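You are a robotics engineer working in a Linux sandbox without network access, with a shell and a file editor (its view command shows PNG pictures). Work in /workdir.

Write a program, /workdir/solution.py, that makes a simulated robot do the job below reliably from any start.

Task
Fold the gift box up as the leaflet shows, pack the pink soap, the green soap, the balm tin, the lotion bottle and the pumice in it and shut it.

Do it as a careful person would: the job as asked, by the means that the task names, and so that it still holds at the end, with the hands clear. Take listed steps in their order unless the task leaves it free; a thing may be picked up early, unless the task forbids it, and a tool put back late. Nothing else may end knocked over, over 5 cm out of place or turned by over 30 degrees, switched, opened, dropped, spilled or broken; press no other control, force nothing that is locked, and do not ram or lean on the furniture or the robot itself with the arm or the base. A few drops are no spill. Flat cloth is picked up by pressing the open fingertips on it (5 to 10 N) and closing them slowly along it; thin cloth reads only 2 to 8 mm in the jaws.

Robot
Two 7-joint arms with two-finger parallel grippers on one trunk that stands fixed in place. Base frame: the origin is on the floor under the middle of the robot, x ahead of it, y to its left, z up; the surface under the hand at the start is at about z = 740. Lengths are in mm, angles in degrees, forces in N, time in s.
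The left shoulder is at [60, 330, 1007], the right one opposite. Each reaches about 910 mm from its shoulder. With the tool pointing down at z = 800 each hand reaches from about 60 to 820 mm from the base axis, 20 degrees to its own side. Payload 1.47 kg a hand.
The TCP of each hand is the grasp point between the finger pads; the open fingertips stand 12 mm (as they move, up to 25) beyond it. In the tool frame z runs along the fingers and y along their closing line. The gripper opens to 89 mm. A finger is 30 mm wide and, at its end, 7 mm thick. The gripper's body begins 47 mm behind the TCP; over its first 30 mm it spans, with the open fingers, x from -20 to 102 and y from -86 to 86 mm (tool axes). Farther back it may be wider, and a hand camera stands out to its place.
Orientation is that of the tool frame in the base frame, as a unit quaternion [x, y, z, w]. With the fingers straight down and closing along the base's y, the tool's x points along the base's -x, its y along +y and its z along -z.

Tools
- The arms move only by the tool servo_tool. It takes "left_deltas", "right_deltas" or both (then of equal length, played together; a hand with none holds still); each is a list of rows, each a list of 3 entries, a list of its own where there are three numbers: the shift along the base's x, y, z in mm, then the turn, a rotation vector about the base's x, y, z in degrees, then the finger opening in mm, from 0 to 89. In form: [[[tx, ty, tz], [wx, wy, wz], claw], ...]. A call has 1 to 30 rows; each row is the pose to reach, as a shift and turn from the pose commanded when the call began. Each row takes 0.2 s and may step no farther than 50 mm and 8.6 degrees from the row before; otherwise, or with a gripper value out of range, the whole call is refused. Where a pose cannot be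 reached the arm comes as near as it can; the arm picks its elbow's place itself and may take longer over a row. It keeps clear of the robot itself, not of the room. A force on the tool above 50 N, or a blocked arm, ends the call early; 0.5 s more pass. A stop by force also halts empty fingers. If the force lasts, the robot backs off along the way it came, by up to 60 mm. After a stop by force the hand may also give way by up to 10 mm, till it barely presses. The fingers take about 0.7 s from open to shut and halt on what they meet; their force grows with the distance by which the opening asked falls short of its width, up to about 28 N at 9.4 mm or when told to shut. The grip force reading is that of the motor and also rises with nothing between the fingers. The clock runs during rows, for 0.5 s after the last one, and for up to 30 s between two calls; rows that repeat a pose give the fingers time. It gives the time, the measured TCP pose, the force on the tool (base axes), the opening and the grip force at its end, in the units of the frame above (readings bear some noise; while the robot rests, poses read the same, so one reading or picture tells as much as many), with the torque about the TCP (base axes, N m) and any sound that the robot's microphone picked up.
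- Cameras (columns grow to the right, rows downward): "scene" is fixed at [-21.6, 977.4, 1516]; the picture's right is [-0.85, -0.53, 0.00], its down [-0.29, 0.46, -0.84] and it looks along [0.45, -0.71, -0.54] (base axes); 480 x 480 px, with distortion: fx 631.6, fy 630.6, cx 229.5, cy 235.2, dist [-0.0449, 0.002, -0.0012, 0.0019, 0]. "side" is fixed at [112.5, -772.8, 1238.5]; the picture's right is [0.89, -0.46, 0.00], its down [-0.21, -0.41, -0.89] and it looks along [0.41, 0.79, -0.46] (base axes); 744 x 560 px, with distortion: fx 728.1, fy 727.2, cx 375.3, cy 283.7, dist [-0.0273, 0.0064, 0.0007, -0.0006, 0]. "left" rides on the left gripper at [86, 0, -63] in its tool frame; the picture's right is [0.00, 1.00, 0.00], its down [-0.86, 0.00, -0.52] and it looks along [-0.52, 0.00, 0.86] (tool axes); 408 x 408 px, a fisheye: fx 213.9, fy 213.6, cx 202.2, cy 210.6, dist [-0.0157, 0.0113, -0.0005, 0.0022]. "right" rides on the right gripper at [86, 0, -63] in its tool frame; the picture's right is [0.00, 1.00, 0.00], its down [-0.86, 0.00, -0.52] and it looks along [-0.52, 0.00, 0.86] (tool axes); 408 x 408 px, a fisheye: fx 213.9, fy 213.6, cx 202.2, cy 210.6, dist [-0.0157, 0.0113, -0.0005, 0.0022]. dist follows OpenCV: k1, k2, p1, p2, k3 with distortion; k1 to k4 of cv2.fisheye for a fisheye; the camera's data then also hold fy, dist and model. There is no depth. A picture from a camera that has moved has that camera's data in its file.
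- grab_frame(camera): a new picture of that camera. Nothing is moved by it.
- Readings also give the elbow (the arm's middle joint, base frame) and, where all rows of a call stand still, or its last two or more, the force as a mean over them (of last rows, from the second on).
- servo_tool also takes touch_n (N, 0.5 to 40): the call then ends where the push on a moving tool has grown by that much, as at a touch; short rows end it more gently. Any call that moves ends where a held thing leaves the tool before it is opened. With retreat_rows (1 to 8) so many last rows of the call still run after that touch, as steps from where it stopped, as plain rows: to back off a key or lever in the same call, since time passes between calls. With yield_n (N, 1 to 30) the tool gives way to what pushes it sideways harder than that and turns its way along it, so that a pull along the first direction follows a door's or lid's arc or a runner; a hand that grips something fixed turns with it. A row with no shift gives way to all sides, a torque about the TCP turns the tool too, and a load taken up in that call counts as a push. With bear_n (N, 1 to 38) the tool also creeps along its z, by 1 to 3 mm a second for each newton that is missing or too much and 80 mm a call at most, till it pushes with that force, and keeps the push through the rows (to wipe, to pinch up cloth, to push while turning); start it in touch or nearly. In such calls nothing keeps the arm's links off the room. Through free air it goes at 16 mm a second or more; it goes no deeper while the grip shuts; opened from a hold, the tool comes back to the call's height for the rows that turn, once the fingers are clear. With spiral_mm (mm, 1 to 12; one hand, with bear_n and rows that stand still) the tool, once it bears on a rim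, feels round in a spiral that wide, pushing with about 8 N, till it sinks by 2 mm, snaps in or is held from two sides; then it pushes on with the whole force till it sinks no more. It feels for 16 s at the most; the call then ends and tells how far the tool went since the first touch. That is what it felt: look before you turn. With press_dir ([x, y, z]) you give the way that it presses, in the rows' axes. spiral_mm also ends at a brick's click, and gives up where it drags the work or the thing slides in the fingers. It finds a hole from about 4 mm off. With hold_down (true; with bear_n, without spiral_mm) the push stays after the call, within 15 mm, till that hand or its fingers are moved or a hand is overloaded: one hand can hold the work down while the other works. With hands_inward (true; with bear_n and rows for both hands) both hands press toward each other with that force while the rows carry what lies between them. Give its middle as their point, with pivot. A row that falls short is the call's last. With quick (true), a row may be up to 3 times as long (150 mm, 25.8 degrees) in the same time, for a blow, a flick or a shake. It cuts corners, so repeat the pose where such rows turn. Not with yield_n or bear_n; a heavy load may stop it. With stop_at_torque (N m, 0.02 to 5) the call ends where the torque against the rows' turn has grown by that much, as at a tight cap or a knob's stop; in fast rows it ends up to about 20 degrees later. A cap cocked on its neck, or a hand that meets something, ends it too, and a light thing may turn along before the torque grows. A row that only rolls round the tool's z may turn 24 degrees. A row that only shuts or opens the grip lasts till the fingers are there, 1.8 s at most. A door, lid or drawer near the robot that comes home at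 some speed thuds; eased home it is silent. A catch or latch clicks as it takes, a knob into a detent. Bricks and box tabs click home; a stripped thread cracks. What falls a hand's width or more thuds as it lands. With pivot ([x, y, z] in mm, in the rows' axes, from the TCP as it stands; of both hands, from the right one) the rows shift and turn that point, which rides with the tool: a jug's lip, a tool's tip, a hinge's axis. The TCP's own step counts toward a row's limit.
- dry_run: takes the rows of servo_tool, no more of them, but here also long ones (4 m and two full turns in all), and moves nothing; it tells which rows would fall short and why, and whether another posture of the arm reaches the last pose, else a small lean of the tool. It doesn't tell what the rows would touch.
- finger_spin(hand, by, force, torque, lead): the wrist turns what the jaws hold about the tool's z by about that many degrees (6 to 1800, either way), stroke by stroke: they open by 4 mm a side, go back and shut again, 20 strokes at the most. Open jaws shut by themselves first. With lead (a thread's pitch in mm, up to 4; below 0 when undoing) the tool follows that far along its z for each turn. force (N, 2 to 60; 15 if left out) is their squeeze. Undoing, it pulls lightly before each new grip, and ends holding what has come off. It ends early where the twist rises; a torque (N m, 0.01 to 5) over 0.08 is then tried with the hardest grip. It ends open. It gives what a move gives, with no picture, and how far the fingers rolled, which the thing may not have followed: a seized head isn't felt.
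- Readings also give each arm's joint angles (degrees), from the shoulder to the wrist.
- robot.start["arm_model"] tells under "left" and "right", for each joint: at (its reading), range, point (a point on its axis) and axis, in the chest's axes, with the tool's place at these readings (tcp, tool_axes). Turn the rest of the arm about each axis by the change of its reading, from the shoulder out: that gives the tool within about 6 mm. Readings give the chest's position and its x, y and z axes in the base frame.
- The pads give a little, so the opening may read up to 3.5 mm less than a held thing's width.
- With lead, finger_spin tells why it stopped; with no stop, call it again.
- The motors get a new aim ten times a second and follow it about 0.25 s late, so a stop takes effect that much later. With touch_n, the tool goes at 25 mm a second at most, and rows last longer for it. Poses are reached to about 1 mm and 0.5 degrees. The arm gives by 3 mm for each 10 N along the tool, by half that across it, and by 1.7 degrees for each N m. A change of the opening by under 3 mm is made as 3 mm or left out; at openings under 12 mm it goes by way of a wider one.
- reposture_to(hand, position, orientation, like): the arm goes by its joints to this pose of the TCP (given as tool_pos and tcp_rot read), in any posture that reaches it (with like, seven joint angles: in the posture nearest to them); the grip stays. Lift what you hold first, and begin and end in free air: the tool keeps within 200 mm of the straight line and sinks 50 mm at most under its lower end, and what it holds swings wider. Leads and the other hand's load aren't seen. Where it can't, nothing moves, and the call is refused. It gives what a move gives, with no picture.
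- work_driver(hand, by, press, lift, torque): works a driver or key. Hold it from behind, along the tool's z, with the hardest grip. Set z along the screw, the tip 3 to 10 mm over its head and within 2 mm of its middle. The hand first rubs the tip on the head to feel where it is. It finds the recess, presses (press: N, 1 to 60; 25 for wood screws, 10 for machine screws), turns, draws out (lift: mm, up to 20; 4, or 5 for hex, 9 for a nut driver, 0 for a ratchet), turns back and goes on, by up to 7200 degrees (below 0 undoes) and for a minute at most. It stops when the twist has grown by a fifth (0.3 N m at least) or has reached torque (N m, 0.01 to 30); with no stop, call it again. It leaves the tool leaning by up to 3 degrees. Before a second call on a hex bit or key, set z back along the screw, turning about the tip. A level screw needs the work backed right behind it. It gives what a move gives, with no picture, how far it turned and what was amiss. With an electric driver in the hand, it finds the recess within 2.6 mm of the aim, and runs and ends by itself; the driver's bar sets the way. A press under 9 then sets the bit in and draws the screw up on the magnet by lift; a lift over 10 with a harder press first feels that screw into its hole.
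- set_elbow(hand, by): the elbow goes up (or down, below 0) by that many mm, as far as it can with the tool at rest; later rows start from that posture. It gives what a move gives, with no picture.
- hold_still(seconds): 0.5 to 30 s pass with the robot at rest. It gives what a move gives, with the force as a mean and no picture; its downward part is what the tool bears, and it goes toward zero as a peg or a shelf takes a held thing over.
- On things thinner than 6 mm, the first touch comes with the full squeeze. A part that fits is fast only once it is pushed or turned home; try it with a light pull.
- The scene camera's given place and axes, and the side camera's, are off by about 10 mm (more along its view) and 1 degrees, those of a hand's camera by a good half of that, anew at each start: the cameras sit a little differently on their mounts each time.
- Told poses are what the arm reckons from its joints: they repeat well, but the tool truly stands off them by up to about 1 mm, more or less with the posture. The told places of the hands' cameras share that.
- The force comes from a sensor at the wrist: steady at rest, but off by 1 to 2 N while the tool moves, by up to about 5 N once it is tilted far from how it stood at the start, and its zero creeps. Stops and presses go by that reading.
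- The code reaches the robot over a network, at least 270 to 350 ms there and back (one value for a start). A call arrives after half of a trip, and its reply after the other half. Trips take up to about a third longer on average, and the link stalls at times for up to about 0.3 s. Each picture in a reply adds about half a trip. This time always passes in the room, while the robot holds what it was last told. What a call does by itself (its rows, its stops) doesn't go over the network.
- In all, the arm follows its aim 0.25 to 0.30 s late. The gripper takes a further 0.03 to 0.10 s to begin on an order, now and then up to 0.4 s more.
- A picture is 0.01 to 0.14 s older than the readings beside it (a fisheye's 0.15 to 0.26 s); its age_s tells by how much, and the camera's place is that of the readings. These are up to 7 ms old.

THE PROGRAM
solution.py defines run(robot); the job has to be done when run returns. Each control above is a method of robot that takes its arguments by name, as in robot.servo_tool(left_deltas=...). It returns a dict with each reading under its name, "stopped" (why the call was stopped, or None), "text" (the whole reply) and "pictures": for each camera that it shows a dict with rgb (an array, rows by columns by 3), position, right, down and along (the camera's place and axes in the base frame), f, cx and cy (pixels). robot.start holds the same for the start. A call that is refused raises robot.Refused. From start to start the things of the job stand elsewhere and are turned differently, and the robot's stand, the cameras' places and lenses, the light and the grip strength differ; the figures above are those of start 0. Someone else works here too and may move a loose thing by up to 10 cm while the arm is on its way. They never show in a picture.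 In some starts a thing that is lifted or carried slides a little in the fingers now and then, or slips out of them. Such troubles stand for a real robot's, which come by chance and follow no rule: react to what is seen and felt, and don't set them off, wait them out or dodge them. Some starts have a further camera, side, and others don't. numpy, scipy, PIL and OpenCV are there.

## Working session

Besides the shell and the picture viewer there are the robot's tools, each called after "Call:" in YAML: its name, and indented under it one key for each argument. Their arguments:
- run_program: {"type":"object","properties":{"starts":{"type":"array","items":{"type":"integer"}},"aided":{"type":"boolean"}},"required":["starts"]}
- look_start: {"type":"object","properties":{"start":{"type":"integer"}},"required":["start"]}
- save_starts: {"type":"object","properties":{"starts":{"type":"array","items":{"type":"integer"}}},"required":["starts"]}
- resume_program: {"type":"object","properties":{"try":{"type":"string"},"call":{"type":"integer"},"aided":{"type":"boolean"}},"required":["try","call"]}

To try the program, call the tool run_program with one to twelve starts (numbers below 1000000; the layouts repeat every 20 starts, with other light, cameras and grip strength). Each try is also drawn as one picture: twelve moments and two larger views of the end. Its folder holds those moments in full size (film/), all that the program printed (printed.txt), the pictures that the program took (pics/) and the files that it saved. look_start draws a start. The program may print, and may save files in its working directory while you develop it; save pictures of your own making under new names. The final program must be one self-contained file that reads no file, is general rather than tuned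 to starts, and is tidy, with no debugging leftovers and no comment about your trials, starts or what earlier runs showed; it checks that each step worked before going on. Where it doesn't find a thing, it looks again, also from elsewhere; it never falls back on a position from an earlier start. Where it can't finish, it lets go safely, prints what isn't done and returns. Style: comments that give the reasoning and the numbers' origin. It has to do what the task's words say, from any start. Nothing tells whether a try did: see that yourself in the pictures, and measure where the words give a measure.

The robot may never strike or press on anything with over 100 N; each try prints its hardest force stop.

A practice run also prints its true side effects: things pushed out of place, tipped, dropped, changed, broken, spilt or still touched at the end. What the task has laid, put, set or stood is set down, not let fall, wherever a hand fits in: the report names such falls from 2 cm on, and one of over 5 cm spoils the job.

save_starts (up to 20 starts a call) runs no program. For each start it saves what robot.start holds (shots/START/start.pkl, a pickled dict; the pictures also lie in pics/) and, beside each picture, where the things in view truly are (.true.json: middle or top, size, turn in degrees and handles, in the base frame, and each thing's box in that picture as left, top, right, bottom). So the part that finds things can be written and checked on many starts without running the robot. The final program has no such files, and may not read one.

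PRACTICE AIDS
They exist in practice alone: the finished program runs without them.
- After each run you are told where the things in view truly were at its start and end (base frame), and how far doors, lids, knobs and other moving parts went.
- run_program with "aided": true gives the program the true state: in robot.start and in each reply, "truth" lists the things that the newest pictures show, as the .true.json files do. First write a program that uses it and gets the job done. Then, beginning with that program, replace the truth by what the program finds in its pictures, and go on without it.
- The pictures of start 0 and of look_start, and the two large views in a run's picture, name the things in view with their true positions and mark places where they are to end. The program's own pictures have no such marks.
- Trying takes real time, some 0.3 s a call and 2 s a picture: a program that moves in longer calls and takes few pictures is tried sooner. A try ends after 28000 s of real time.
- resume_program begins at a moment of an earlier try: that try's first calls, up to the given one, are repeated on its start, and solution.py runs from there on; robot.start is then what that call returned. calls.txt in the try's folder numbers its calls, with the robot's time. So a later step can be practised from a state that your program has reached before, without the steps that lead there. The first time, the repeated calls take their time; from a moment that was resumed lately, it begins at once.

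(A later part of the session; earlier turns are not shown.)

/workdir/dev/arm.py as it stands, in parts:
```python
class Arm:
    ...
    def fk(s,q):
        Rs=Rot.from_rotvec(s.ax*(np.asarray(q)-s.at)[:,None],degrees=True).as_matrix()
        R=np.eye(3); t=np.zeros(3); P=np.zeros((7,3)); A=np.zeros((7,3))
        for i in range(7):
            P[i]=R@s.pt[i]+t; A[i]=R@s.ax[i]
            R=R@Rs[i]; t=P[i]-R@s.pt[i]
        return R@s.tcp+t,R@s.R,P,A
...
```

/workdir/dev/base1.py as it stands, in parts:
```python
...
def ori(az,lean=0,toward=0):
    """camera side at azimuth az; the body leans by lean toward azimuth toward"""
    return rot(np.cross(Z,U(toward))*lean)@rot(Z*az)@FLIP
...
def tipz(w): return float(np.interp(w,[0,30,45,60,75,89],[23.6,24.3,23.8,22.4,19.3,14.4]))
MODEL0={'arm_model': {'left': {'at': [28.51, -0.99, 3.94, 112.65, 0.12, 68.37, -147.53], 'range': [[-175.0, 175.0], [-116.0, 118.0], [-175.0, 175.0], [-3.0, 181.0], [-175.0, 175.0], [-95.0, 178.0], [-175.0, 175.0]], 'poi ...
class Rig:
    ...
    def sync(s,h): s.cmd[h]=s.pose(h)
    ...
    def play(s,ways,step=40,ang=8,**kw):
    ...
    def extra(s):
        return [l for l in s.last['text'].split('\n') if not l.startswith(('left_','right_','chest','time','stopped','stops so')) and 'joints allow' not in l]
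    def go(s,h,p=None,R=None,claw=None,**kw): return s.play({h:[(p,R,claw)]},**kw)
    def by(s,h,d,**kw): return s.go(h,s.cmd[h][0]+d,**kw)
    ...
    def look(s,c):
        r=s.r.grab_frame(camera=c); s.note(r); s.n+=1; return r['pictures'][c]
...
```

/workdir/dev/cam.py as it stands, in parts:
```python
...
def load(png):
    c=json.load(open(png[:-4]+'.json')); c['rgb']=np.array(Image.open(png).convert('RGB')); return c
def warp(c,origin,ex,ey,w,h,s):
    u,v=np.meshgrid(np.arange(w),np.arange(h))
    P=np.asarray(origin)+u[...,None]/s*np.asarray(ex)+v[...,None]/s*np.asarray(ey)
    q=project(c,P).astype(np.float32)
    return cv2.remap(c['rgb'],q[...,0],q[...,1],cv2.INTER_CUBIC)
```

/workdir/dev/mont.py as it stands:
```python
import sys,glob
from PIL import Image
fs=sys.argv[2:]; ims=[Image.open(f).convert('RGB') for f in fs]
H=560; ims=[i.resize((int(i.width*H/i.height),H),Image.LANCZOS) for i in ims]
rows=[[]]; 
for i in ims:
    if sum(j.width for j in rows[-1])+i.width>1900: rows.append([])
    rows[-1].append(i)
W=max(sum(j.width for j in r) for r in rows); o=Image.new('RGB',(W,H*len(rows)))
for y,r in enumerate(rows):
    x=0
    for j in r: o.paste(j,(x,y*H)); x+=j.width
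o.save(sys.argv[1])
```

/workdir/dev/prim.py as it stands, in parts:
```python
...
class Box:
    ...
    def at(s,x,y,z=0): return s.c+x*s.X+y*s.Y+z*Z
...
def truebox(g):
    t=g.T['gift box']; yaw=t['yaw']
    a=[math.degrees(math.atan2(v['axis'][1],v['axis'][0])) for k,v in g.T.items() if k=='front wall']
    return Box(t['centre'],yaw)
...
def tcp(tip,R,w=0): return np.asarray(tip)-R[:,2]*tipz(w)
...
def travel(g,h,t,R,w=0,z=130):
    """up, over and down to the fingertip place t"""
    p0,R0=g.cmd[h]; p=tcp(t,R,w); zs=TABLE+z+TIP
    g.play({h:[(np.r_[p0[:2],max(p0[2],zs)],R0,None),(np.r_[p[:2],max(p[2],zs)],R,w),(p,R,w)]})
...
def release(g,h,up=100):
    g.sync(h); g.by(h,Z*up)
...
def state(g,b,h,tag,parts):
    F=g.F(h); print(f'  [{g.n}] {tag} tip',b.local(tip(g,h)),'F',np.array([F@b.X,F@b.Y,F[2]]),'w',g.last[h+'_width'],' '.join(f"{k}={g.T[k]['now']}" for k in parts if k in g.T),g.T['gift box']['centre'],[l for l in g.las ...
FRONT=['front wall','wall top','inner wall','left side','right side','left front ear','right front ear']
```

View /workdir/m.png

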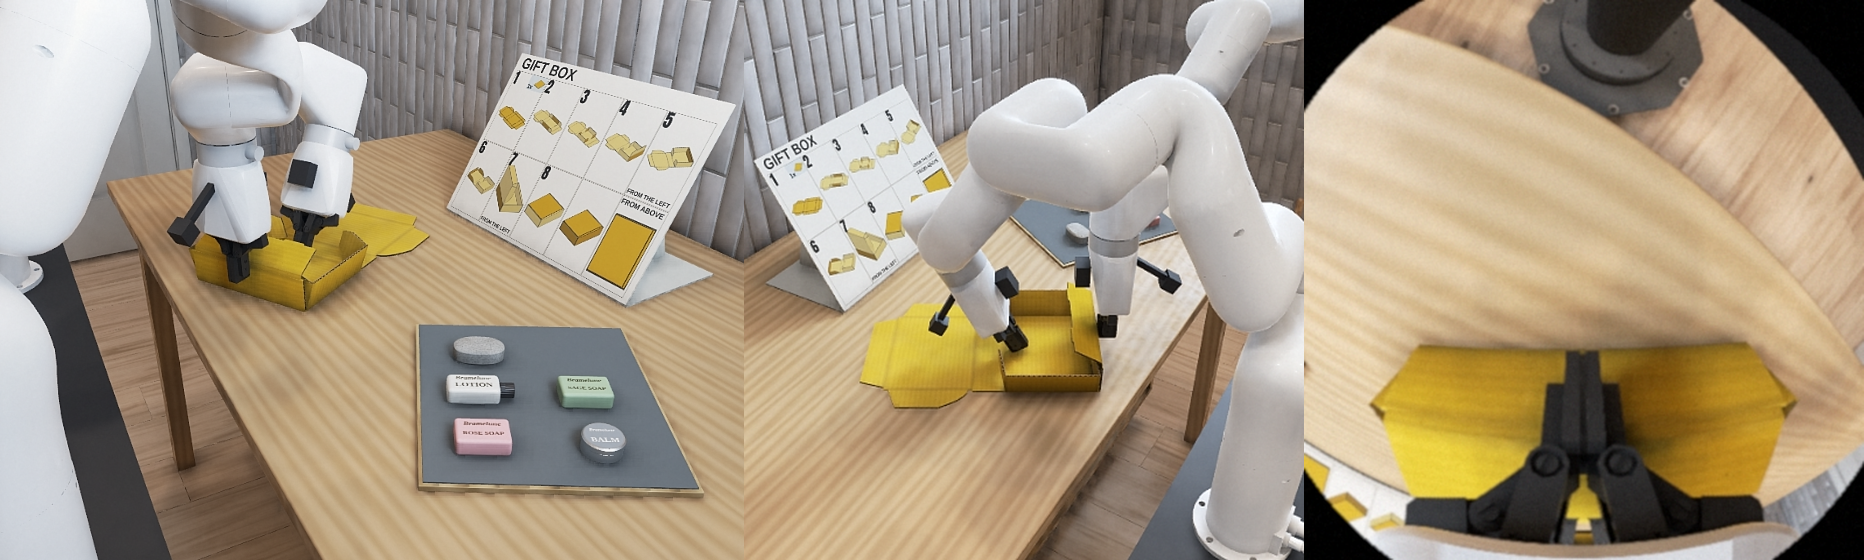

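```bash
cd /workdir/dev; cat > e5.py <<'EOF'
def run(robot):
    g=Rig(robot); h='right'; g.look('right'); b=truebox(g); R=b.ori(-90)
    for Y,z in [(-91,59),(-75,64),(-55,71),(-52,63),(-50,57),(-36,56),(-22,55),(-23,46),(-25,37),(-30,29),(-37,23),(-44,18),(-50,15)]:
        g.go(h,tcp(b.at(0,Y,z),R),R,step=4); state(g,b,h,(Y,z),FRONT)
        if z in(37,15): g.look('side'); g.look('scene'); g.look('right')
EOF
cat base1.py arm.py prim.py e5.py > ../solution.py
```

```text
(no output)
```

Call:
resume_program:
  try: "023_start0"
  call: 95
  aided: true

```text
start 0: the program ran to its end; ended at 279 s after 20 calls; force stops 0; side effects: gift box is still touched; gift box inner is still touched; picture: runs/024_start0/film.png
truly, at the start (base frame, mm): gift box middle [453.0, 130.0, 741.0], turned -54.0 degrees; pink soap middle [478.0, -309.0, 759.0], turned -30.0 degrees; gift box inside top [454.0, 131.0, 743.0], turned -54.0 degrees; green soap middle [622.0, -300.0, 759.0], turned -30.0 degrees; balm tin middle [579.0, -373.0, 758.0], turned -30.0 degrees; lotion bottle middle [522.0, -242.0, 759.0], turned -30.0 degrees; pumice middle [566.0, -176.0, 759.0], turned -30.0 degrees; gift box right side middle [525.0, 33.0, 741.0], turned to 0.0 degrees (shut 90.0, open 0.0); gift box front wall middle [374.0, 72.0, 741.0], turned to -0.0 degrees (shut 90.0, open 0.0); gift box right front ear middle [444.0, -26.0, 741.0], turned to -0.0 degrees (shut 90.0, open 0.0); gift box wall top middle [352.0, 55.0, 741.0], turned to -0.0 degrees (shut 90.0, open 0.0); gift box inner wall middle [330.0, 39.0, 741.0], turned to -0.0 degrees (shut 90.0, open 0.0); gift box back wall middle [532.0, 188.0, 741.0], turned to -0.0 degrees (shut 90.0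, open 0.0); gift box right back ear middle [603.0, 91.0, 741.0], turned to 0.0 degrees (shut 90.0, open 0.0); gift box left side middle [381.0, 227.0, 741.0], turned to 0.0 degrees (shut 90.0, open 0.0); gift box left front ear middle [301.0, 168.0, 741.0], turned to -0.0 degrees (shut 90.0, open 0.0)
truly, at the end (base frame, mm): gift box middle [439.0, 158.0, 741.0], turned -58.0 degrees; pink soap middle [478.0, -309.0, 759.0], turned -30.0 degrees; gift box inside top [440.0, 159.0, 743.0], turned -58.0 degrees; green soap middle [622.0, -300.0, 759.0], turned -30.0 degrees; balm tin middle [579.0, -373.0, 758.0], turned -30.0 degrees; lotion bottle middle [522.0, -242.0, 759.0], turned -30.0 degrees; pumice middle [566.0, -176.0, 759.0], turned -30.0 degrees; gift box inner wall middle [388.0, 126.0, 773.0], turned to 115.2 degrees (shut 90.0, open 0.0); gift box wall top middle [378.0, 120.0, 792.0], turned to 40.8 degrees (shut 90.0, open 0.0); gift box front wall middle [376.0, 119.0, 766.0], turned to 89.4 degrees (shut 90.0, open 0.0); gift box back wall middle [522.0, 211.0, 742.0], turned to 0.7 degrees (shut 90.0, open 0.0); gift box left back ear middle [465.0, 259.0, 767.0], turned to 79.6 degrees (shut 90.0, open 0.0); gift box right back ear middle [545.0, 139.0, 767.0], turned to 70.5 degrees (shut 90.0, open 0.0); gift box right front ear middle [415.0, 62.0, 767.0], turned to 89.5 degrees (shut 90.0, open 0.0); gift box left front ear middle [342.0, 179.0, 767.0], turned to 89.5 degrees (shut 90.0, open 0.0); gift box right side middle [491.0, 75.0, 766.0], turned to 86.3 degrees (shut 90.0, open 0.0)
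truly, parts that move: gift box right side turns from 90 (shut) to 0 (open) degrees: 0 at the start, 0 to 86.3 on the way, 86.3 at the end; gift box front wall turns from 90 (shut) to 0 (open) degrees: -0 at the start, -0 to 92.7 on the way, 89.4 at the end; gift box right front ear turns from 90 (shut) to 0 (open) degrees: -0 at the start, -0 to 102.6 on the way, 89.5 at the end; gift box wall top turns from 90 (shut) to 0 (open) degrees: -0 at the start, -0 to 40.8 on the way, 40.8 at the end; gift box inner wall turns from 90 (shut) to 0 (open) degrees: -0 at the start, -0 to 115.2 on the way, 115.2 at the end; gift box back wall turns from 90 (shut) to 0 (open) degrees: -0 at the start, -0 to 0.7 on the way, 0.7 at the end; gift box right back ear turns from 90 (shut) to 0 (open) degrees: 0 at the start, 0 to 70.6 on the way, 70.5 at the end; gift box left side turns from 90 (shut) to 0 (open) degrees: 0 at the start, 0 to 72.5 on the way, 72.5 at the end
9) tip [ -0.1 -89.7  60.3] F [ 1.3 -1.3  0.5] w 0.0 front wall=84.9 wall top=11.3 inner wall=51.8 right side=74.0 left front ear=89.0 right front ear=87.9 [441.0, 159.0, 741.0] []
  [3] (-75, 64) tip [ -0.3 -74.   65.1] F [ 0.8 -1.6  1.7] w 0.0 front wall=87.9 wall top=13.3 inner wall=54.8 right side=74.8 left front ear=94.5 right front ear=92.7 [441.0, 159.0, 741.0] []
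  [4] (-55, 71) tip [  0.  -53.5  72.6] F [0.8 0.1 1.7] w 0.0 front wall=81.5 wall top=14.4 inner wall=64.3 right side=75.3 left front ear=88.4 right front ear=87.0 [441.0, 159.0, 741.0] []
  [5] (-52, 63) tip [  0.1 -48.4  68.2] F [1.9 0.7 6.5] w 0.0 front wall=85.4 wall top=13.4 inner wall=67.5 right side=75.5 left front ear=94.1 right front ear=91.6 [440.0, 159.0, 741.0] []
  [6] (-50, 57) tip [ -0.1 -45.4  64.5] F [1.9 1.3 7.9] w 0.0 front wall=87.7 wall top=12.5 inner wall=70.7 right side=76.1 left front ear=97.7 right front ear=94.9 [440.0, 159.0, 741.0] []
  [7] (-36, 56) tip [ -0.9 -35.   58.2] F [ 0.7 -1.5  3.4] w 0.0 front wall=92.7 wall top=14.7 inner wall=71.8 right side=78.2 left front ear=105.5 right front ear=102.6 [440.0, 159.0, 741.0] []
  [8] (-22, 55) tip [  0.2 -20.8  56.9] F [ 0.8 -1.   1.7] w 0.0 front wall=90.9 wall top=16.3 inner wall=74.1 right side=78.7 left front ear=102.1 right front ear=92.8 [440.0, 159.0, 741.0] []
  [9] (-23, 46) tip [  0.3 -20.5  54.5] F [ 2.6 -2.7 10.6] w 0.0 front wall=91.2 wall top=16.4 inner wall=77.0 right side=79.0 left front ear=102.5 right front ear=93.1 [440.0, 159.0, 741.0] []
  [10] (-25, 37) tip [  0.1 -20.5  51.5] F [ 4.7 -3.2 19.2] w 0.0 front wall=91.2 wall top=17.3 inner wall=80.2 right side=79.6 left front ear=102.6 right front ear=93.3 [440.0, 159.0, 741.0] []
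  [14] (-30, 29) tip [ -0.1 -23.7  39.8] F [ 1.9  2.3 12.1] w 0.0 front wall=90.6 wall top=18.9 inner wall=98.6 right side=81.7 left front ear=91.7 right front ear=91.6 [440.0, 159.0, 741.0] []
  [15] (-37, 23) tip [ -0.1 -27.8  34.7] F [ 0.8  6.8 11.8] w 0.0 front wall=88.9 wall top=23.8 inner wall=104.1 right side=82.9 left front ear=89.4 right front ear=89.4 [440.0, 159.0, 741.0] []
  [16] (-44, 18) tip [ -0.2 -31.6  29.7] F [-0.6 12.8 10.6] w 0.0 front wall=89.0 wall top=28.3 inner wall=109.0 right side=84.1 left front ear=89.4 right front ear=89.4 [440.0, 159.0, 741.0] []
  [17] (-50, 15) tip [  0.5 -37.6  26.9] F [-0.7 12.6  9.8] w 0.0 front wall=89.2 wall top=33.0 inner wall=113.2 right side=85.2 left front ear=89.4 right front ear=89.4 [439.0, 158.0, 741.0] []
```

```bash
cd /workdir; python3 dev/mont.py m.png $(ls runs/024_start0/pics/*.png | tail -6); tail -4 runs/024_start0/calls.txt
```

```text
112 277.0 s servo_tool
113 277.3 s grab_frame
114 277.8 s grab_frame
115 278.2 s grab_frame
```

View /workdir/m.png

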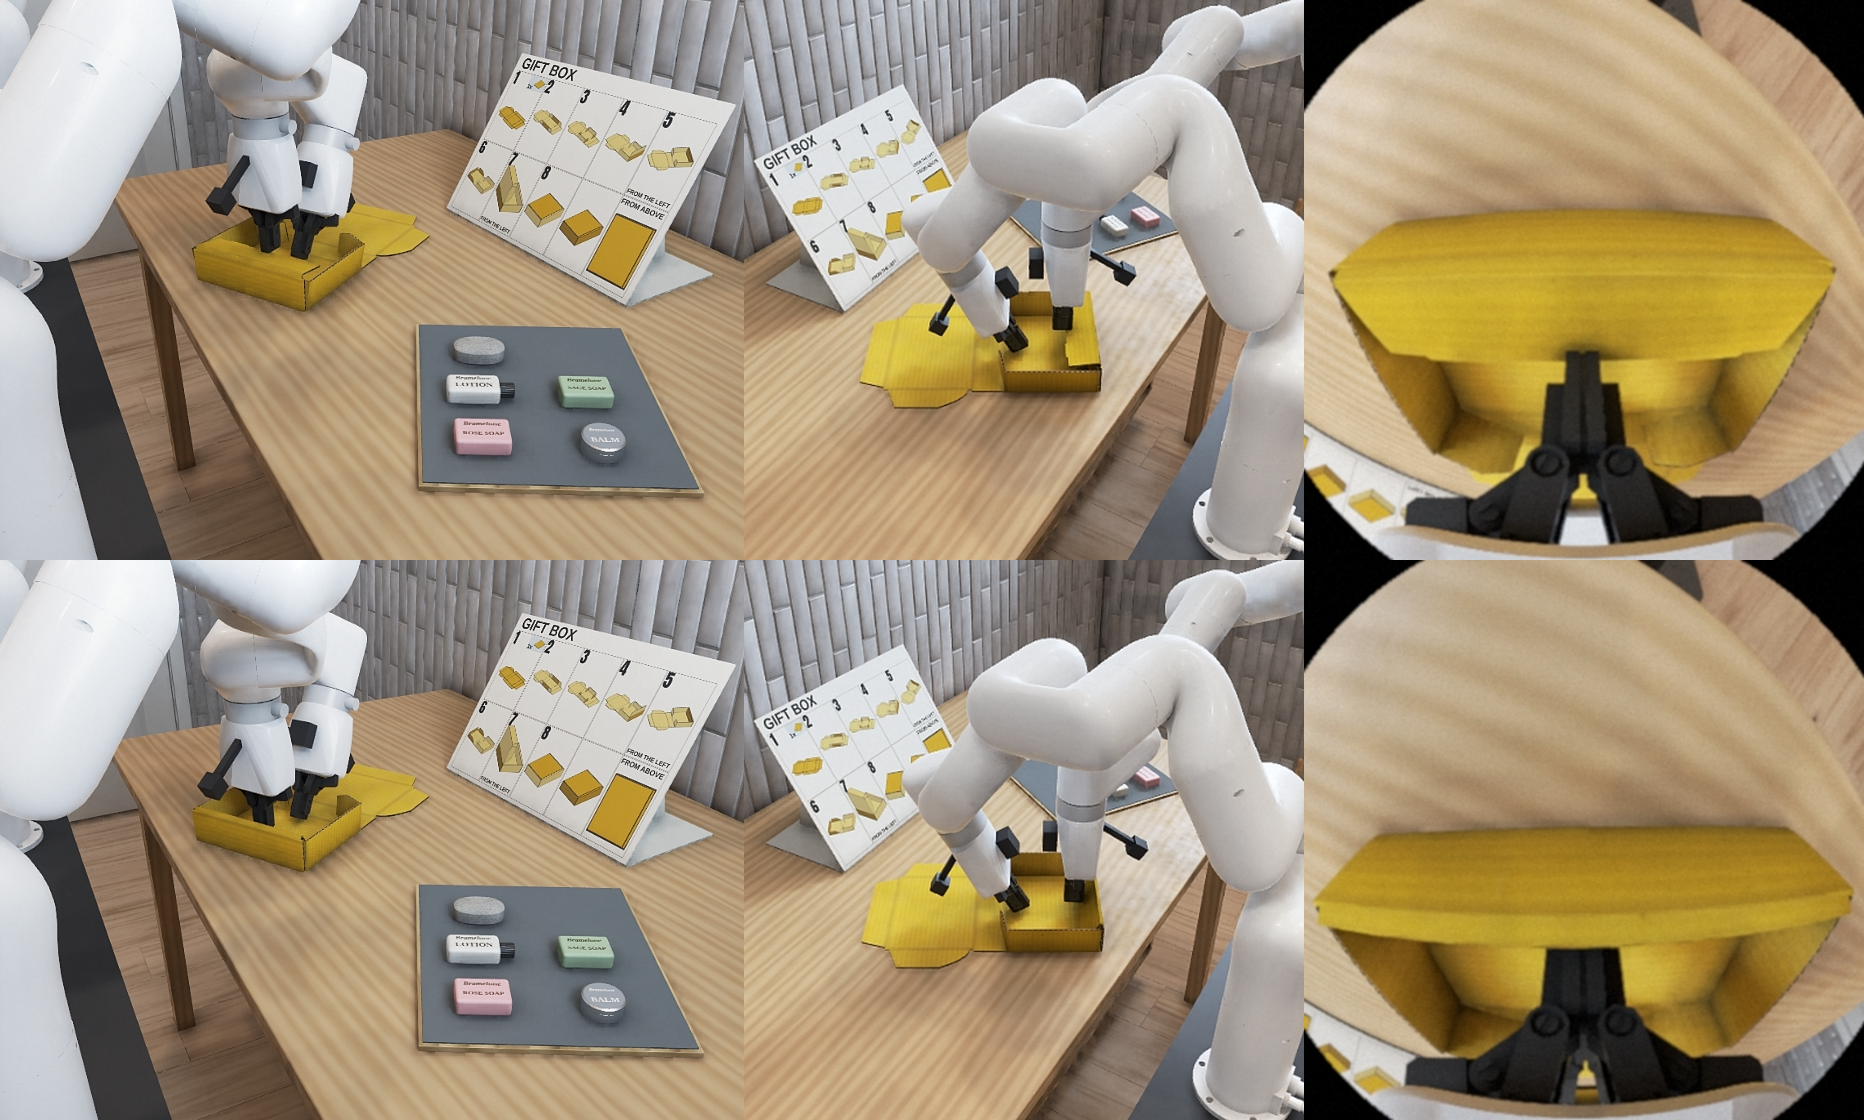

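```bash
cd /workdir/dev; cat > e5.py <<'EOF'
def run(robot):
    g=Rig(robot); h='right'; g.look('right'); b=truebox(g); R=b.ori(-90)
    g.cmd[h]=(tcp(Box((441,159),-58).at(0,-50,15),R),R)
    for Y,z in [(-54,11),(-58,9),(-62,8),(-66,8),(-70,8)]:
        g.go(h,tcp(b.at(0,Y,z),R),R,step=2); state(g,b,h,(Y,z),FRONT)
    g.look('side'); g.look('scene'); g.look('right')
    g.go(h,tcp(b.at(0,-40,15),R),R,step=4); state(g,b,h,'off',FRONT)
    g.look('right')
EOF
cat base1.py arm.py prim.py e5.py > ../solution.py
```

```text
(no output)
```

Call:
resume_program:
  try: "024_start0"
  call: 112
  aided: true

```text
start 0: the program ran to its end; ended at 289 s after 11 calls; force stops 0; side effects: gift box is still touched; gift box inner is still touched; picture: runs/025_start0/film.png
truly, at the start (base frame, mm): gift box middle [453.0, 130.0, 741.0], turned -54.0 degrees; pink soap middle [478.0, -309.0, 759.0], turned -30.0 degrees; gift box inside top [454.0, 131.0, 743.0], turned -54.0 degrees; green soap middle [622.0, -300.0, 759.0], turned -30.0 degrees; balm tin middle [579.0, -373.0, 758.0], turned -30.0 degrees; lotion bottle middle [522.0, -242.0, 759.0], turned -30.0 degrees; pumice middle [566.0, -176.0, 759.0], turned -30.0 degrees; gift box right side middle [525.0, 33.0, 741.0], turned to 0.0 degrees (shut 90.0, open 0.0); gift box front wall middle [374.0, 72.0, 741.0], turned to -0.0 degrees (shut 90.0, open 0.0); gift box right front ear middle [444.0, -26.0, 741.0], turned to -0.0 degrees (shut 90.0, open 0.0); gift box wall top middle [352.0, 55.0, 741.0], turned to -0.0 degrees (shut 90.0, open 0.0); gift box inner wall middle [330.0, 39.0, 741.0], turned to -0.0 degrees (shut 90.0, open 0.0); gift box back wall middle [532.0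, 188.0, 741.0], turned to -0.0 degrees (shut 90.0, open 0.0); gift box right back ear middle [603.0, 91.0, 741.0], turned to 0.0 degrees (shut 90.0, open 0.0); gift box left side middle [381.0, 227.0, 741.0], turned to 0.0 degrees (shut 90.0, open 0.0); gift box left front ear middle [301.0, 168.0, 741.0], turned to -0.0 degrees (shut 90.0, open 0.0)
truly, at the end (base frame, mm): gift box middle [434.0, 154.0, 741.0], turned -57.0 degrees; pink soap middle [478.0, -309.0, 759.0], turned -30.0 degrees; gift box inside top [435.0, 155.0, 743.0], turned -57.0 degrees; green soap middle [622.0, -300.0, 759.0], turned -30.0 degrees; balm tin middle [579.0, -373.0, 758.0], turned -30.0 degrees; lotion bottle middle [522.0, -242.0, 759.0], turned -30.0 degrees; pumice middle [566.0, -176.0, 759.0], turned -30.0 degrees; gift box inner wall middle [384.0, 122.0, 774.0], turned to 105.0 degrees (shut 90.0, open 0.0); gift box wall top middle [373.0, 115.0, 792.0], turned to 46.6 degrees (shut 90.0, open 0.0); gift box front wall middle [371.0, 114.0, 766.0], turned to 88.2 degrees (shut 90.0, open 0.0); gift box back wall middle [517.0, 208.0, 742.0], turned to 0.6 degrees (shut 90.0, open 0.0); gift box left back ear middle [459.0, 255.0, 767.0], turned to 79.6 degrees (shut 90.0, open 0.0); gift box right back ear middle [540.0, 137.0, 766.0], turned to 70.5 degrees (shut 90.0, open 0.0); gift box left front ear middle [337.0, 173.0, 767.0], turned to 89.4 degrees (shut 90.0, open 0.0); gift box right front ear middle [411.0, 58.0, 767.0], turned to 89.4 degrees (shut 90.0, open 0.0); gift box left side middle [381.0, 236.0, 766.0], turned to 87.3 degrees (shut 90.0, open 0.0)
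truly, parts that move: gift box right side turns from 90 (shut) to 0 (open) degrees: 0 at the start, 0 to 87.9 on the way, 87.9 at the end; gift box front wall turns from 90 (shut) to 0 (open) degrees: -0 at the start, -0 to 92.7 on the way, 88.2 at the end; gift box right front ear turns from 90 (shut) to 0 (open) degrees: -0 at the start, -0 to 102.6 on the way, 89.4 at the end; gift box wall top turns from 90 (shut) to 0 (open) degrees: -0 at the start, -0 to 58.1 on the way, 46.6 at the end; gift box inner wall turns from 90 (shut) to 0 (open) degrees: -0 at the start, -0 to 122.4 on the way, 105 at the end; gift box back wall turns from 90 (shut) to 0 (open) degrees: -0 at the start, -0 to 0.7 on the way, 0.6 at the end; gift box right back ear turns from 90 (shut) to 0 (open) degrees: 0 at the start, 0 to 70.6 on the way, 70.5 at the end; gift box left side turns from 90 (shut) to 0 (open) degrees: 0 at the start, 0 to 87.3 on the way, 87.3 at the end
  [2] (-54, 11) tip [  0.3 -46.6  17.3] F [-0.2  7.   5.4] w 0.0 front wall=90.2 wall top=48.8 inner wall=121.0 right side=87.2 left front ear=89.7 right front ear=89.7 [439.0, 158.0, 741.0] []
  [3] (-58, 9) tip [  0.5 -50.5  14.7] F [0.9 6.6 4.1] w 0.0 front wall=90.6 wall top=54.2 inner wall=122.4 right side=87.6 left front ear=90.0 right front ear=90.0 [439.0, 158.0, 741.0] []
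  [4] (-62, 8) tip [  0.6 -52.1  13.9] F [-0.5 12.8  2.4] w 0.0 front wall=90.6 wall top=57.1 inner wall=121.5 right side=87.7 left front ear=90.0 right front ear=90.0 [438.0, 158.0, 741.0] []
  [5] (-66, 8) tip [  1.2 -54.5  13.8] F [-0.6 15.5  1.6] w 0.0 front wall=90.6 wall top=57.8 inner wall=120.9 right side=87.8 left front ear=89.9 right front ear=89.9 [437.0, 156.0, 741.0] []
  [6] (-70, 8) tip [  1.9 -57.2  13.9] F [-0.6 19.1 -0.4] w 0.0 front wall=90.6 wall top=58.0 inner wall=120.8 right side=87.8 left front ear=89.9 right front ear=89.9 [434.0, 155.0, 741.0] []
  [10] off tip [  0.2 -38.5  16.4] F [0.8 0.9 1.6] w 0.0 front wall=88.2 wall top=46.6 inner wall=104.8 left side=87.3 right side=87.9 left front ear=89.4 right front ear=89.4 [434.0, 154.0, 741.0] []
```

```bash
cd /workdir/dev; cat > e5.py <<'EOF'
def run(robot):
    g=Rig(robot); h='right'; g.look('right'); b=truebox(g); R=b.ori(-90)
    def go(Y,z,**kw): g.go(h,tcp(b.at(0,Y,z),R),R,**kw); state(g,b,h,(Y,z),FRONT)
    go(-20,25,step=5); go(-20,70,step=10); go(-72,70,step=10); go(-72,58,step=4)
    for f in (10,20,30):
        g.play({h:[(None,None,None)]*8},bear_n=f); state(g,b,h,f'bear {f}',FRONT); print(g.extra())
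    g.look('side'); g.look('scene'); g.look('right')
    go(-72,70,step=5)
    g.look('right')
EOF
cat base1.py arm.py prim.py e5.py > ../solution.py
```

```text
(no output)
```

Call:
resume_program:
  try: "025_start0"
  call: 122
  aided: true

```text
start 0: the program ran to its end; ended at 307 s after 13 calls; force stops 0; side effects: gift box is still touched; gift box inner is still touched; picture: runs/026_start0/film.png
truly, at the start (base frame, mm): gift box middle [453.0, 130.0, 741.0], turned -54.0 degrees; pink soap middle [478.0, -309.0, 759.0], turned -30.0 degrees; gift box inside top [454.0, 131.0, 743.0], turned -54.0 degrees; green soap middle [622.0, -300.0, 759.0], turned -30.0 degrees; balm tin middle [579.0, -373.0, 758.0], turned -30.0 degrees; lotion bottle middle [522.0, -242.0, 759.0], turned -30.0 degrees; pumice middle [566.0, -176.0, 759.0], turned -30.0 degrees; gift box right side middle [525.0, 33.0, 741.0], turned to 0.0 degrees (shut 90.0, open 0.0); gift box front wall middle [374.0, 72.0, 741.0], turned to -0.0 degrees (shut 90.0, open 0.0); gift box right front ear middle [444.0, -26.0, 741.0], turned to -0.0 degrees (shut 90.0, open 0.0); gift box wall top middle [352.0, 55.0, 741.0], turned to -0.0 degrees (shut 90.0, open 0.0); gift box inner wall middle [330.0, 39.0, 741.0], turned to -0.0 degrees (shut 90.0, open 0.0); gift box back wall middle [532.0, 188.0, 741.0], turned to -0.0 degrees (shut 90.0, open 0.0); gift box right back ear middle [603.0, 91.0, 741.0], turned to 0.0 degrees (shut 90.0, open 0.0); gift box left side middle [381.0, 227.0, 741.0], turned to 0.0 degrees (shut 90.0, open 0.0); gift box left front ear middle [301.0, 168.0, 741.0], turned to -0.0 degrees (shut 90.0, open 0.0)
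truly, at the end (base frame, mm): gift box middle [434.0, 155.0, 741.0], turned -57.0 degrees; pink soap middle [478.0, -309.0, 759.0], turned -30.0 degrees; gift box inside top [436.0, 156.0, 743.0], turned -57.0 degrees; green soap middle [622.0, -300.0, 759.0], turned -30.0 degrees; balm tin middle [579.0, -373.0, 758.0], turned -30.0 degrees; lotion bottle middle [522.0, -242.0, 759.0], turned -30.0 degrees; pumice middle [566.0, -176.0, 759.0], turned -30.0 degrees; gift box inner wall middle [367.0, 111.0, 789.0], turned to 89.3 degrees (shut 90.0, open 0.0); gift box wall top middle [347.0, 99.0, 783.0], turned to 32.3 degrees (shut 90.0, open 0.0); gift box back wall middle [517.0, 208.0, 742.0], turned to 0.6 degrees (shut 90.0, open 0.0); gift box front wall middle [360.0, 107.0, 761.0], turned to 52.6 degrees (shut 90.0, open 0.0); gift box left back ear middle [460.0, 255.0, 766.0], turned to 79.6 degrees (shut 90.0, open 0.0); gift box right back ear middle [540.0, 138.0, 766.0], turned to 70.5 degrees (shut 90.0, open 0.0); gift box right front ear middle [410.0, 59.0, 766.0], turned to 86.9 degrees (shut 90.0, open 0.0); gift box left front ear middle [338.0, 173.0, 766.0], turned to 88.8 degrees (shut 90.0, open 0.0); gift box right side middle [487.0, 73.0, 766.0], turned to 89.4 degrees (shut 90.0, open 0.0)
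truly, parts that move: gift box right side turns from 90 (shut) to 0 (open) degrees: 0 at the start, 0 to 90.3 on the way, 89.4 at the end; gift box front wall turns from 90 (shut) to 0 (open) degrees: -0 at the start, -0 to 90.6 on the way, 52.6 at the end; gift box right front ear turns from 90 (shut) to 0 (open) degrees: -0 at the start, -0 to 90.6 on the way, 86.9 at the end; gift box wall top turns from 90 (shut) to 0 (open) degrees: -0 at the start, -0 to 58.1 on the way, 32.3 at the end; gift box inner wall turns from 90 (shut) to 0 (open) degrees: -0 at the start, -0 to 122.4 on the way, 89.3 at the end; gift box back wall turns from 90 (shut) to 0 (open) degrees: -0 at the start, -0 to 0.7 on the way, 0.6 at the end; gift box right back ear turns from 90 (shut) to 0 (open) degrees: 0 at the start, 0 to 70.5 on the way, 70.5 at the end; gift box left side turns from 90 (shut) to 0 (open) degrees: 0 at the start, 0 to 87.3 on the way, 87.3 at the end
  [2] (-20, 25) tip [ -0.6 -21.   24.1] F [0.9 0.1 0. ] w 0.0 front wall=51.9 wall top=31.5 inner wall=72.1 left side=87.3 right side=81.4 left front ear=82.8 right front ear=80.7 [434.0, 154.0, 741.0] []
  [3] (-20, 70) tip [ -0.8 -20.6  69.9] F [ 1.1 -0.1  0. ] w 0.0 front wall=51.3 wall top=31.5 inner wall=71.3 left side=87.3 right side=80.3 left front ear=81.5 right front ear=79.7 [434.0, 154.0, 741.0] []
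  [4] (-72, 70) tip [  0.1 -72.4  69.7] F [0.9 0.3 0.2] w 0.0 front wall=51.3 wall top=31.5 inner wall=71.3 left side=87.3 right side=80.3 left front ear=81.5 right front ear=79.7 [434.0, 154.0, 741.0] []
  [5] (-72, 58) tip [  0.1 -68.5  63.5] F [1.7 0.7 9.1] w 0.0 front wall=53.5 wall top=31.6 inner wall=75.2 left side=87.3 right side=79.6 left front ear=86.3 right front ear=79.9 [434.0, 154.0, 741.0] []
  [6] bear 10 tip [  0.  -68.   62.9] F [1.7 1.1 9.8] w 0.0 front wall=53.7 wall top=31.6 inner wall=75.9 left side=87.3 right side=79.9 left front ear=87.1 right front ear=80.4 [434.0, 154.0, 741.0] []
[]
  [7] bear 20 tip [  0.  -64.3  60.5] F [ 3.6  3.7 18.6] w 0.0 front wall=57.0 wall top=31.4 inner wall=77.6 left side=87.3 right side=80.6 left front ear=92.6 right front ear=85.3 [434.0, 154.0, 741.0] []
[]
  [8] bear 30 tip [ -0.2 -64.6  50.4] F [ 6.2 -0.7 28.1] w 0.0 front wall=55.1 wall top=32.3 inner wall=90.3 left side=87.3 right side=90.3 left front ear=96.1 right front ear=89.6 [434.0, 155.0, 741.0] []
[]
  [12] (-72, 70) tip [ -0.3 -79.6  52.5] F [1.5 0.7 1.7] w 0.0 front wall=52.7 wall top=32.3 inner wall=89.3 left side=87.3 right side=89.4 left front ear=88.8 right front ear=86.9 [434.0, 155.0, 741.0] []
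```

```bash
cd /workdir/dev; cat > e5.py <<'EOF'
def run(robot):
    g=Rig(robot); h='right'; g.look('right'); b=truebox(g); R=b.ori(-90)
    def still(h,n,**kw): g.play({h:[(None,None,None)]*n},**kw); state(g,b,h,str(kw)[:30],FRONT)
    state(g,b,h,'start',FRONT)
    still(h,8,bear_n=10,press_dir=(-b.Y).tolist())
    still(h,12,bear_n=20,press_dir=[0,0,-1],hold_down=True)
    release(g,'left',70); state(g,b,h,'holder off',FRONT)
    RL=b.ori(90,32,180)
    travel(g,'left',b.at(-72,-70,62),RL,z=90); state(g,b,'left','above',FRONT)
    g.by('left',-Z*12,touch_n=3,step=3); state(g,b,'left','touch',FRONT)
    for f in (12,20,30):
        still('left',8,bear_n=f,press_dir=[0,0,-1]); print(g.extra()); state(g,b,h,'worker',FRONT)
    g.look('side'); g.look('scene'); g.look('right')
    release(g,'left',70); state(g,b,h,'presser off',FRONT)
    g.sync(h); g.by(h,b.Y*25+Z*15); state(g,b,h,'off',FRONT)
    g.look('right')
EOF
cat base1.py arm.py prim.py e5.py > ../solution.py; sed -n 112,117p ../runs/025_start0/calls.txt
```

```text
112 277.0 s servo_tool
113 277.3 s grab_frame
114 279.3 s servo_tool
115 280.8 s servo_tool
116 282.2 s servo_tool
117 283.6 s servo_tool
```

Call:
resume_program:
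  try: "025_start0"
  call: 115
  aided: true

```text
start 0: the program ran to its end; ended at 303 s after 15 calls; force stops 1, the hardest at 50 N; side effects: none; picture: runs/027_start0/film.png
truly, at the start (base frame, mm): gift box middle [453.0, 130.0, 741.0], turned -54.0 degrees; pink soap middle [478.0, -309.0, 759.0], turned -30.0 degrees; gift box inside top [454.0, 131.0, 743.0], turned -54.0 degrees; green soap middle [622.0, -300.0, 759.0], turned -30.0 degrees; balm tin middle [579.0, -373.0, 758.0], turned -30.0 degrees; lotion bottle middle [522.0, -242.0, 759.0], turned -30.0 degrees; pumice middle [566.0, -176.0, 759.0], turned -30.0 degrees; gift box right side middle [525.0, 33.0, 741.0], turned to 0.0 degrees (shut 90.0, open 0.0); gift box front wall middle [374.0, 72.0, 741.0], turned to -0.0 degrees (shut 90.0, open 0.0); gift box right front ear middle [444.0, -26.0, 741.0], turned to -0.0 degrees (shut 90.0, open 0.0); gift box wall top middle [352.0, 55.0, 741.0], turned to -0.0 degrees (shut 90.0, open 0.0); gift box inner wall middle [330.0, 39.0, 741.0], turned to -0.0 degrees (shut 90.0, open 0.0); gift box back wall middle [532.0, 188.0, 741.0], turned to -0.0 degrees (shut 90.0, open 0.0); gift box right back ear middle [603.0, 91.0, 741.0], turned to 0.0 degrees (shut 90.0, open 0.0); gift box left side middle [381.0, 227.0, 741.0], turned to 0.0 degrees (shut 90.0, open 0.0); gift box left front ear middle [301.0, 168.0, 741.0], turned to -0.0 degrees (shut 90.0, open 0.0)
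truly, at the end (base frame, mm): gift box middle [405.0, 148.0, 741.0], turned -56.0 degrees; pink soap middle [478.0, -309.0, 759.0], turned -30.0 degrees; gift box inside top [407.0, 149.0, 743.0], turned -56.0 degrees; green soap middle [622.0, -300.0, 759.0], turned -30.0 degrees; balm tin middle [579.0, -373.0, 758.0], turned -30.0 degrees; lotion bottle middle [522.0, -242.0, 759.0], turned -30.0 degrees; pumice middle [566.0, -176.0, 759.0], turned -30.0 degrees; gift box inner wall middle [335.0, 102.0, 796.0], turned to 70.9 degrees (shut 90.0, open 0.0); gift box front wall middle [331.0, 99.0, 760.0], turned to 51.1 degrees (shut 90.0, open 0.0); gift box left back ear middle [424.0, 256.0, 773.0], turned to 79.4 degrees (shut 90.0, open 0.0); gift box left side middle [347.0, 235.0, 764.0], turned to 71.2 degrees (shut 90.0, open 0.0); gift box wall top middle [318.0, 90.0, 782.0], turned to 30.9 degrees (shut 90.0, open 0.0); gift box right front ear middle [382.0, 46.0, 770.0], turned to 79.6 degrees (shut 90.0, open 0.0); gift box right side middle [461.0, 65.0, 765.0], turned to 80.3 degrees (shut 90.0, open 0.0); gift box left front ear middle [300.0, 171.0, 774.0], turned to 81.5 degrees (shut 90.0, open 0.0); gift box back wall middle [487.0, 203.0, 742.0], turned to 0.0 degrees (shut 90.0, open 0.0)
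truly, parts that move: gift box right side turns from 90 (shut) to 0 (open) degrees: 0 at the start, 0 to 87.9 on the way, 80.3 at the end; gift box front wall turns from 90 (shut) to 0 (open) degrees: -0 at the start, -0 to 90.6 on the way, 51.1 at the end; gift box right front ear turns from 90 (shut) to 0 (open) degrees: -0 at the start, -0 to 90 on the way, 79.6 at the end; gift box wall top turns from 90 (shut) to 0 (open) degrees: -0 at the start, -0 to 57.9 on the way, 30.9 at the end; gift box inner wall turns from 90 (shut) to 0 (open) degrees: -0 at the start, -0 to 122.4 on the way, 70.9 at the end; gift box back wall turns from 90 (shut) to 0 (open) degrees: -0 at the start, -0 to 0.7 on the way, 0 at the end; gift box right back ear turns from 90 (shut) to 0 (open) degrees: 0 at the start, 0 to 70.5 on the way, 70.3 at the end; gift box left side turns from 90 (shut) to 0 (open) degrees: 0 at the start, 0 to 77.6 on the way, 71.2 at the end
off tip [  0.4 -51.8   3.2] F [ 4.3  0.4 19.9] w 0.0 front wall=90.6 wall top=57.9 inner wall=120.6 right side=87.9 left front ear=90.0 right front ear=90.0 [438.0, 158.0, 741.0] []
!! stopped in row 7 (right hand): the force on the tool passed its limit at 50 N (the readings are from after the stop) (hand on the other arm); the commanded pose is now the measured one []
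  [5] above tip [-51.2 -27.5  81.2] F [ 0.3 -0.4 -0.4] w 0.0 front wall=51.8 wall top=30.9 inner wall=72.3 left side=77.6 right side=81.3 left front ear=82.7 right front ear=80.6 [404.0, 149.0, 741.0] []
  [6] touch tip [-50.1 -27.   77.9] F [-0.6 -0.6  0.5] w 0.0 front wall=51.3 wall top=30.9 inner wall=71.2 left side=76.4 right side=80.3 left front ear=81.5 right front ear=79.7 [404.0, 149.0, 741.0] []
  [7] {'bear_n': 12, 'press_dir': [0 tip [-47.5 -23.7  74.1] F [-1.6 -0.5 11.4] w 0.0 front wall=51.3 wall top=30.9 inner wall=71.2 left side=76.4 right side=80.3 left front ear=81.5 right front ear=79.7 [404.0, 149.0, 741.0] []
[]
  [7] worker tip [ -8.4 -58.    3.5] F [ 0.5  2.7 -0.2] w 0.0 front wall=51.3 wall top=30.9 inner wall=71.2 left side=76.4 right side=80.3 left front ear=81.5 right front ear=79.7 [404.0, 149.0, 741.0] []
  [8] {'bear_n': 20, 'press_dir': [0 tip [-50.3 -27.5  47.4] F [-2.6 -0.5  1.1] w 0.0 front wall=51.2 wall top=30.9 inner wall=71.2 left side=76.4 right side=80.3 left front ear=81.5 right front ear=79.7 [404.0, 149.0, 741.0] []
[]
  [8] worker tip [ -7.7 -57.8   3.9] F [3.1 0.2 0.4] w 0.0 front wall=51.2 wall top=30.9 inner wall=71.2 left side=76.4 right side=80.3 left front ear=81.5 right front ear=79.7 [404.0, 149.0, 741.0] []
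  [9] {'bear_n': 30, 'press_dir': [0 tip [-49.3 -27.2   6.3] F [-5.9 -7.  21.6] w 0.0 front wall=51.1 wall top=30.9 inner wall=70.9 left side=71.2 right side=80.3 left front ear=81.5 right front ear=79.6 [405.0, 148.0, 741.0] []
[]
  [9] worker tip [ -8.5 -58.    4.2] F [0.5 0.3 0. ] w 0.0 front wall=51.1 wall top=30.9 inner wall=70.9 left side=71.2 right side=80.3 left front ear=81.5 right front ear=79.6 [405.0, 148.0, 741.0] []
  [13] presser off tip [ -7.8 -57.4   4.5] F [3.4 0.6 1.2] w 0.0 front wall=51.1 wall top=30.9 inner wall=70.9 left side=71.2 right side=80.3 left front ear=81.5 right front ear=79.6 [405.0, 148.0, 741.0] []
  [14] off tip [ -7.2 -43.1  11. ] F [  8.3 -16.7  -3.4] w 0.0 front wall=51.1 wall top=30.9 inner wall=70.9 left side=71.2 right side=80.3 left front ear=81.5 right front ear=79.6 [405.0, 148.0, 741.0] []
```

```bash
cd /workdir; python3 dev/mont.py m.png $(ls runs/027_start0/pics/*.png | tail -4); tail -4 runs/027_start0/calls.txt
```

```text
127 300.3 s grab_frame
128 301.6 s servo_tool
129 302.7 s servo_tool
130 303.0 s grab_frame
```

View /workdir/m.png

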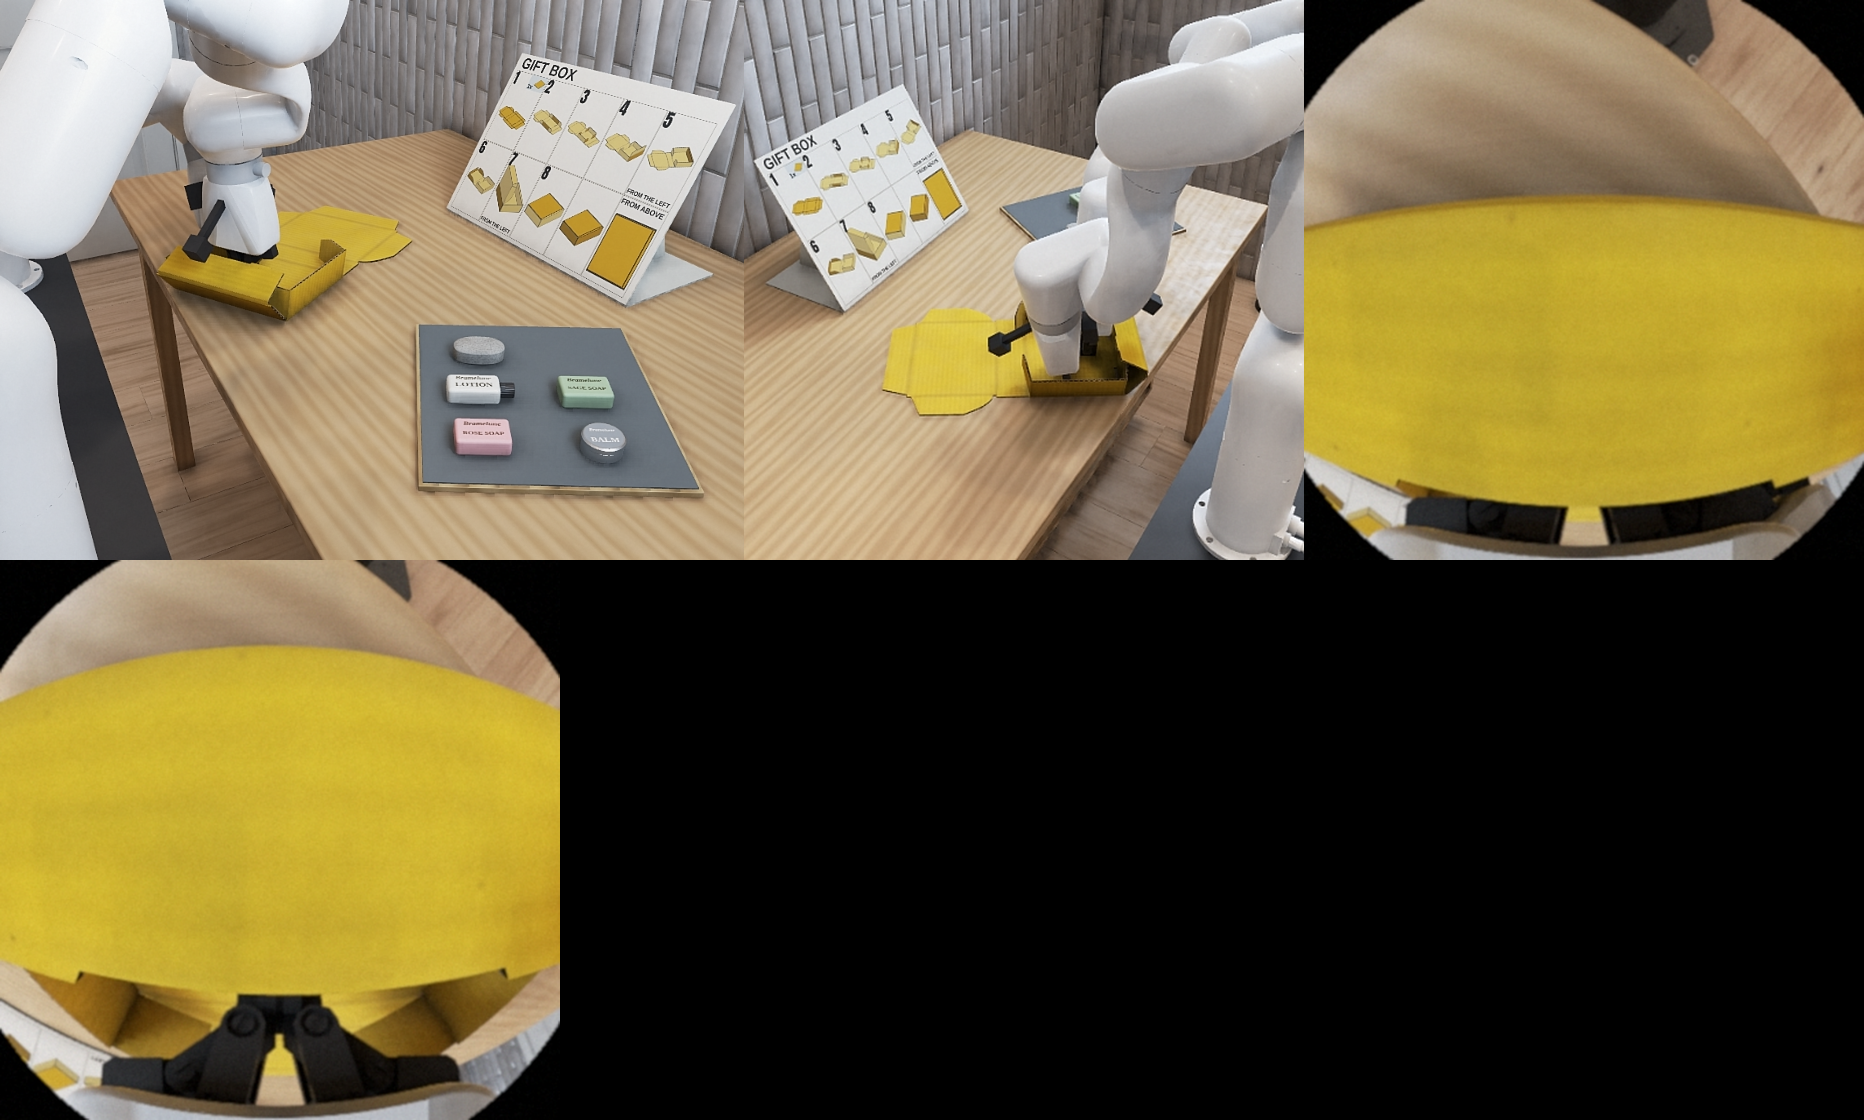

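```bash
cd /workdir/dev; ls ../runs/024_start0/pics/; cat ../runs/024_start0/pics/$(ls ../runs/024_start0/pics | grep right.json | tail -1) | head -c 900; cat > t.py <<'EOF'
from cam import *
import glob
d='../runs/023_start0/pics/'
r=load(sorted(glob.glob(d+'*right.png'))[-1]); sc=load(sorted(glob.glob(d+'*scene.png'))[-1]); si=load(sorted(glob.glob(d+'*side.png'))[-1])
A=np.array([r['right'],r['down'],r['along']]); At=np.array([[0,1,0],[-.86,0,-.52],[-.52,0,.86]])
R=(np.linalg.inv(At)@A).T; p=np.array(r['position'])-R@[86,0,-63]
print(p,R)
outs=[]
for c,ex in((sc,R[:,0]),(si,R[:,1]),(si,R[:,0])):
    im=warp(c,p-ex*200-R[:,2]*450,ex,R[:,2],800,1000,2).copy()
    for v in range(0,1000,100): cv2.line(im,(0,v),(800,v),(255,0,0),1); cv2.putText(im,str(v//2-450),(0,v+12),0,.5,(255,0,0))
    for u in range(0,800,100): cv2.line(im,(u,0),(u,1000),(255,0,0),1); cv2.putText(im,str(u//2-200),(u,990),0,.5,(255,0,0))
    outs.append(im)
Image.fromarray(np.hstack(outs[:2])).save('../m.png')
import pickle
s=pickle.load(open('../shots/0/start.pkl','rb'))
exec(open('base1.py').read()); exec(open('arm.py').read())
a=Arm(s,'right'); p,R,P,Ax=a.fk([0,20,0,90,0,70,0]); print((P-p)@R); print(Ax@R)
EOF
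python3 t.py
```

```text
129_right.json
129_right.png
140_side.json
140_side.png
141_scene.json
141_scene.png
142_right.json
142_right.png
147_side.json
147_side.png
148_scene.json
148_scene.png
149_right.json
149_right.png
{"position": [331.4, 89.5, 846.8], "right": [-0.5247, 0.8513, 0.0048], "down": [0.7228, 0.4424, 0.531], "along": [0.4499, 0.2821, -0.8474], "f": 213.9, "cx": 202.2, "cy": 210.6, "fy": 213.6, "dist": [-0.0157, 0.0113, -0.0005, 0.0022], "model": "fisheye", "age_s": 0.195}[361.76889109 109.14506931 796.93477228] [[-0.84360792 -0.5303     -0.00287921]
 [-0.5276495   0.8479     -0.00369505]
 [ 0.0044198  -0.0015     -0.99500198]]
[[-573.9   -0.   -33.7]
 [-573.9   -0.   -33.7]
 [-473.7   -0.  -309. ]
 [-424.3   -0.1 -291.1]
 [ -76.    -0.1 -246.8]
 [ -76.    -0.1 -246.8]
 [   0.    -0.  -149.8]]
[[-0.   0.  -1. ]
 [-0.  -1.  -0. ]
 [ 0.3 -0.  -0.9]
 [-0.  -1.   0. ]
 [ 0.9 -0.   0.3]
 [-0.  -1.   0. ]
 [-0.   0.   1. ]]
```

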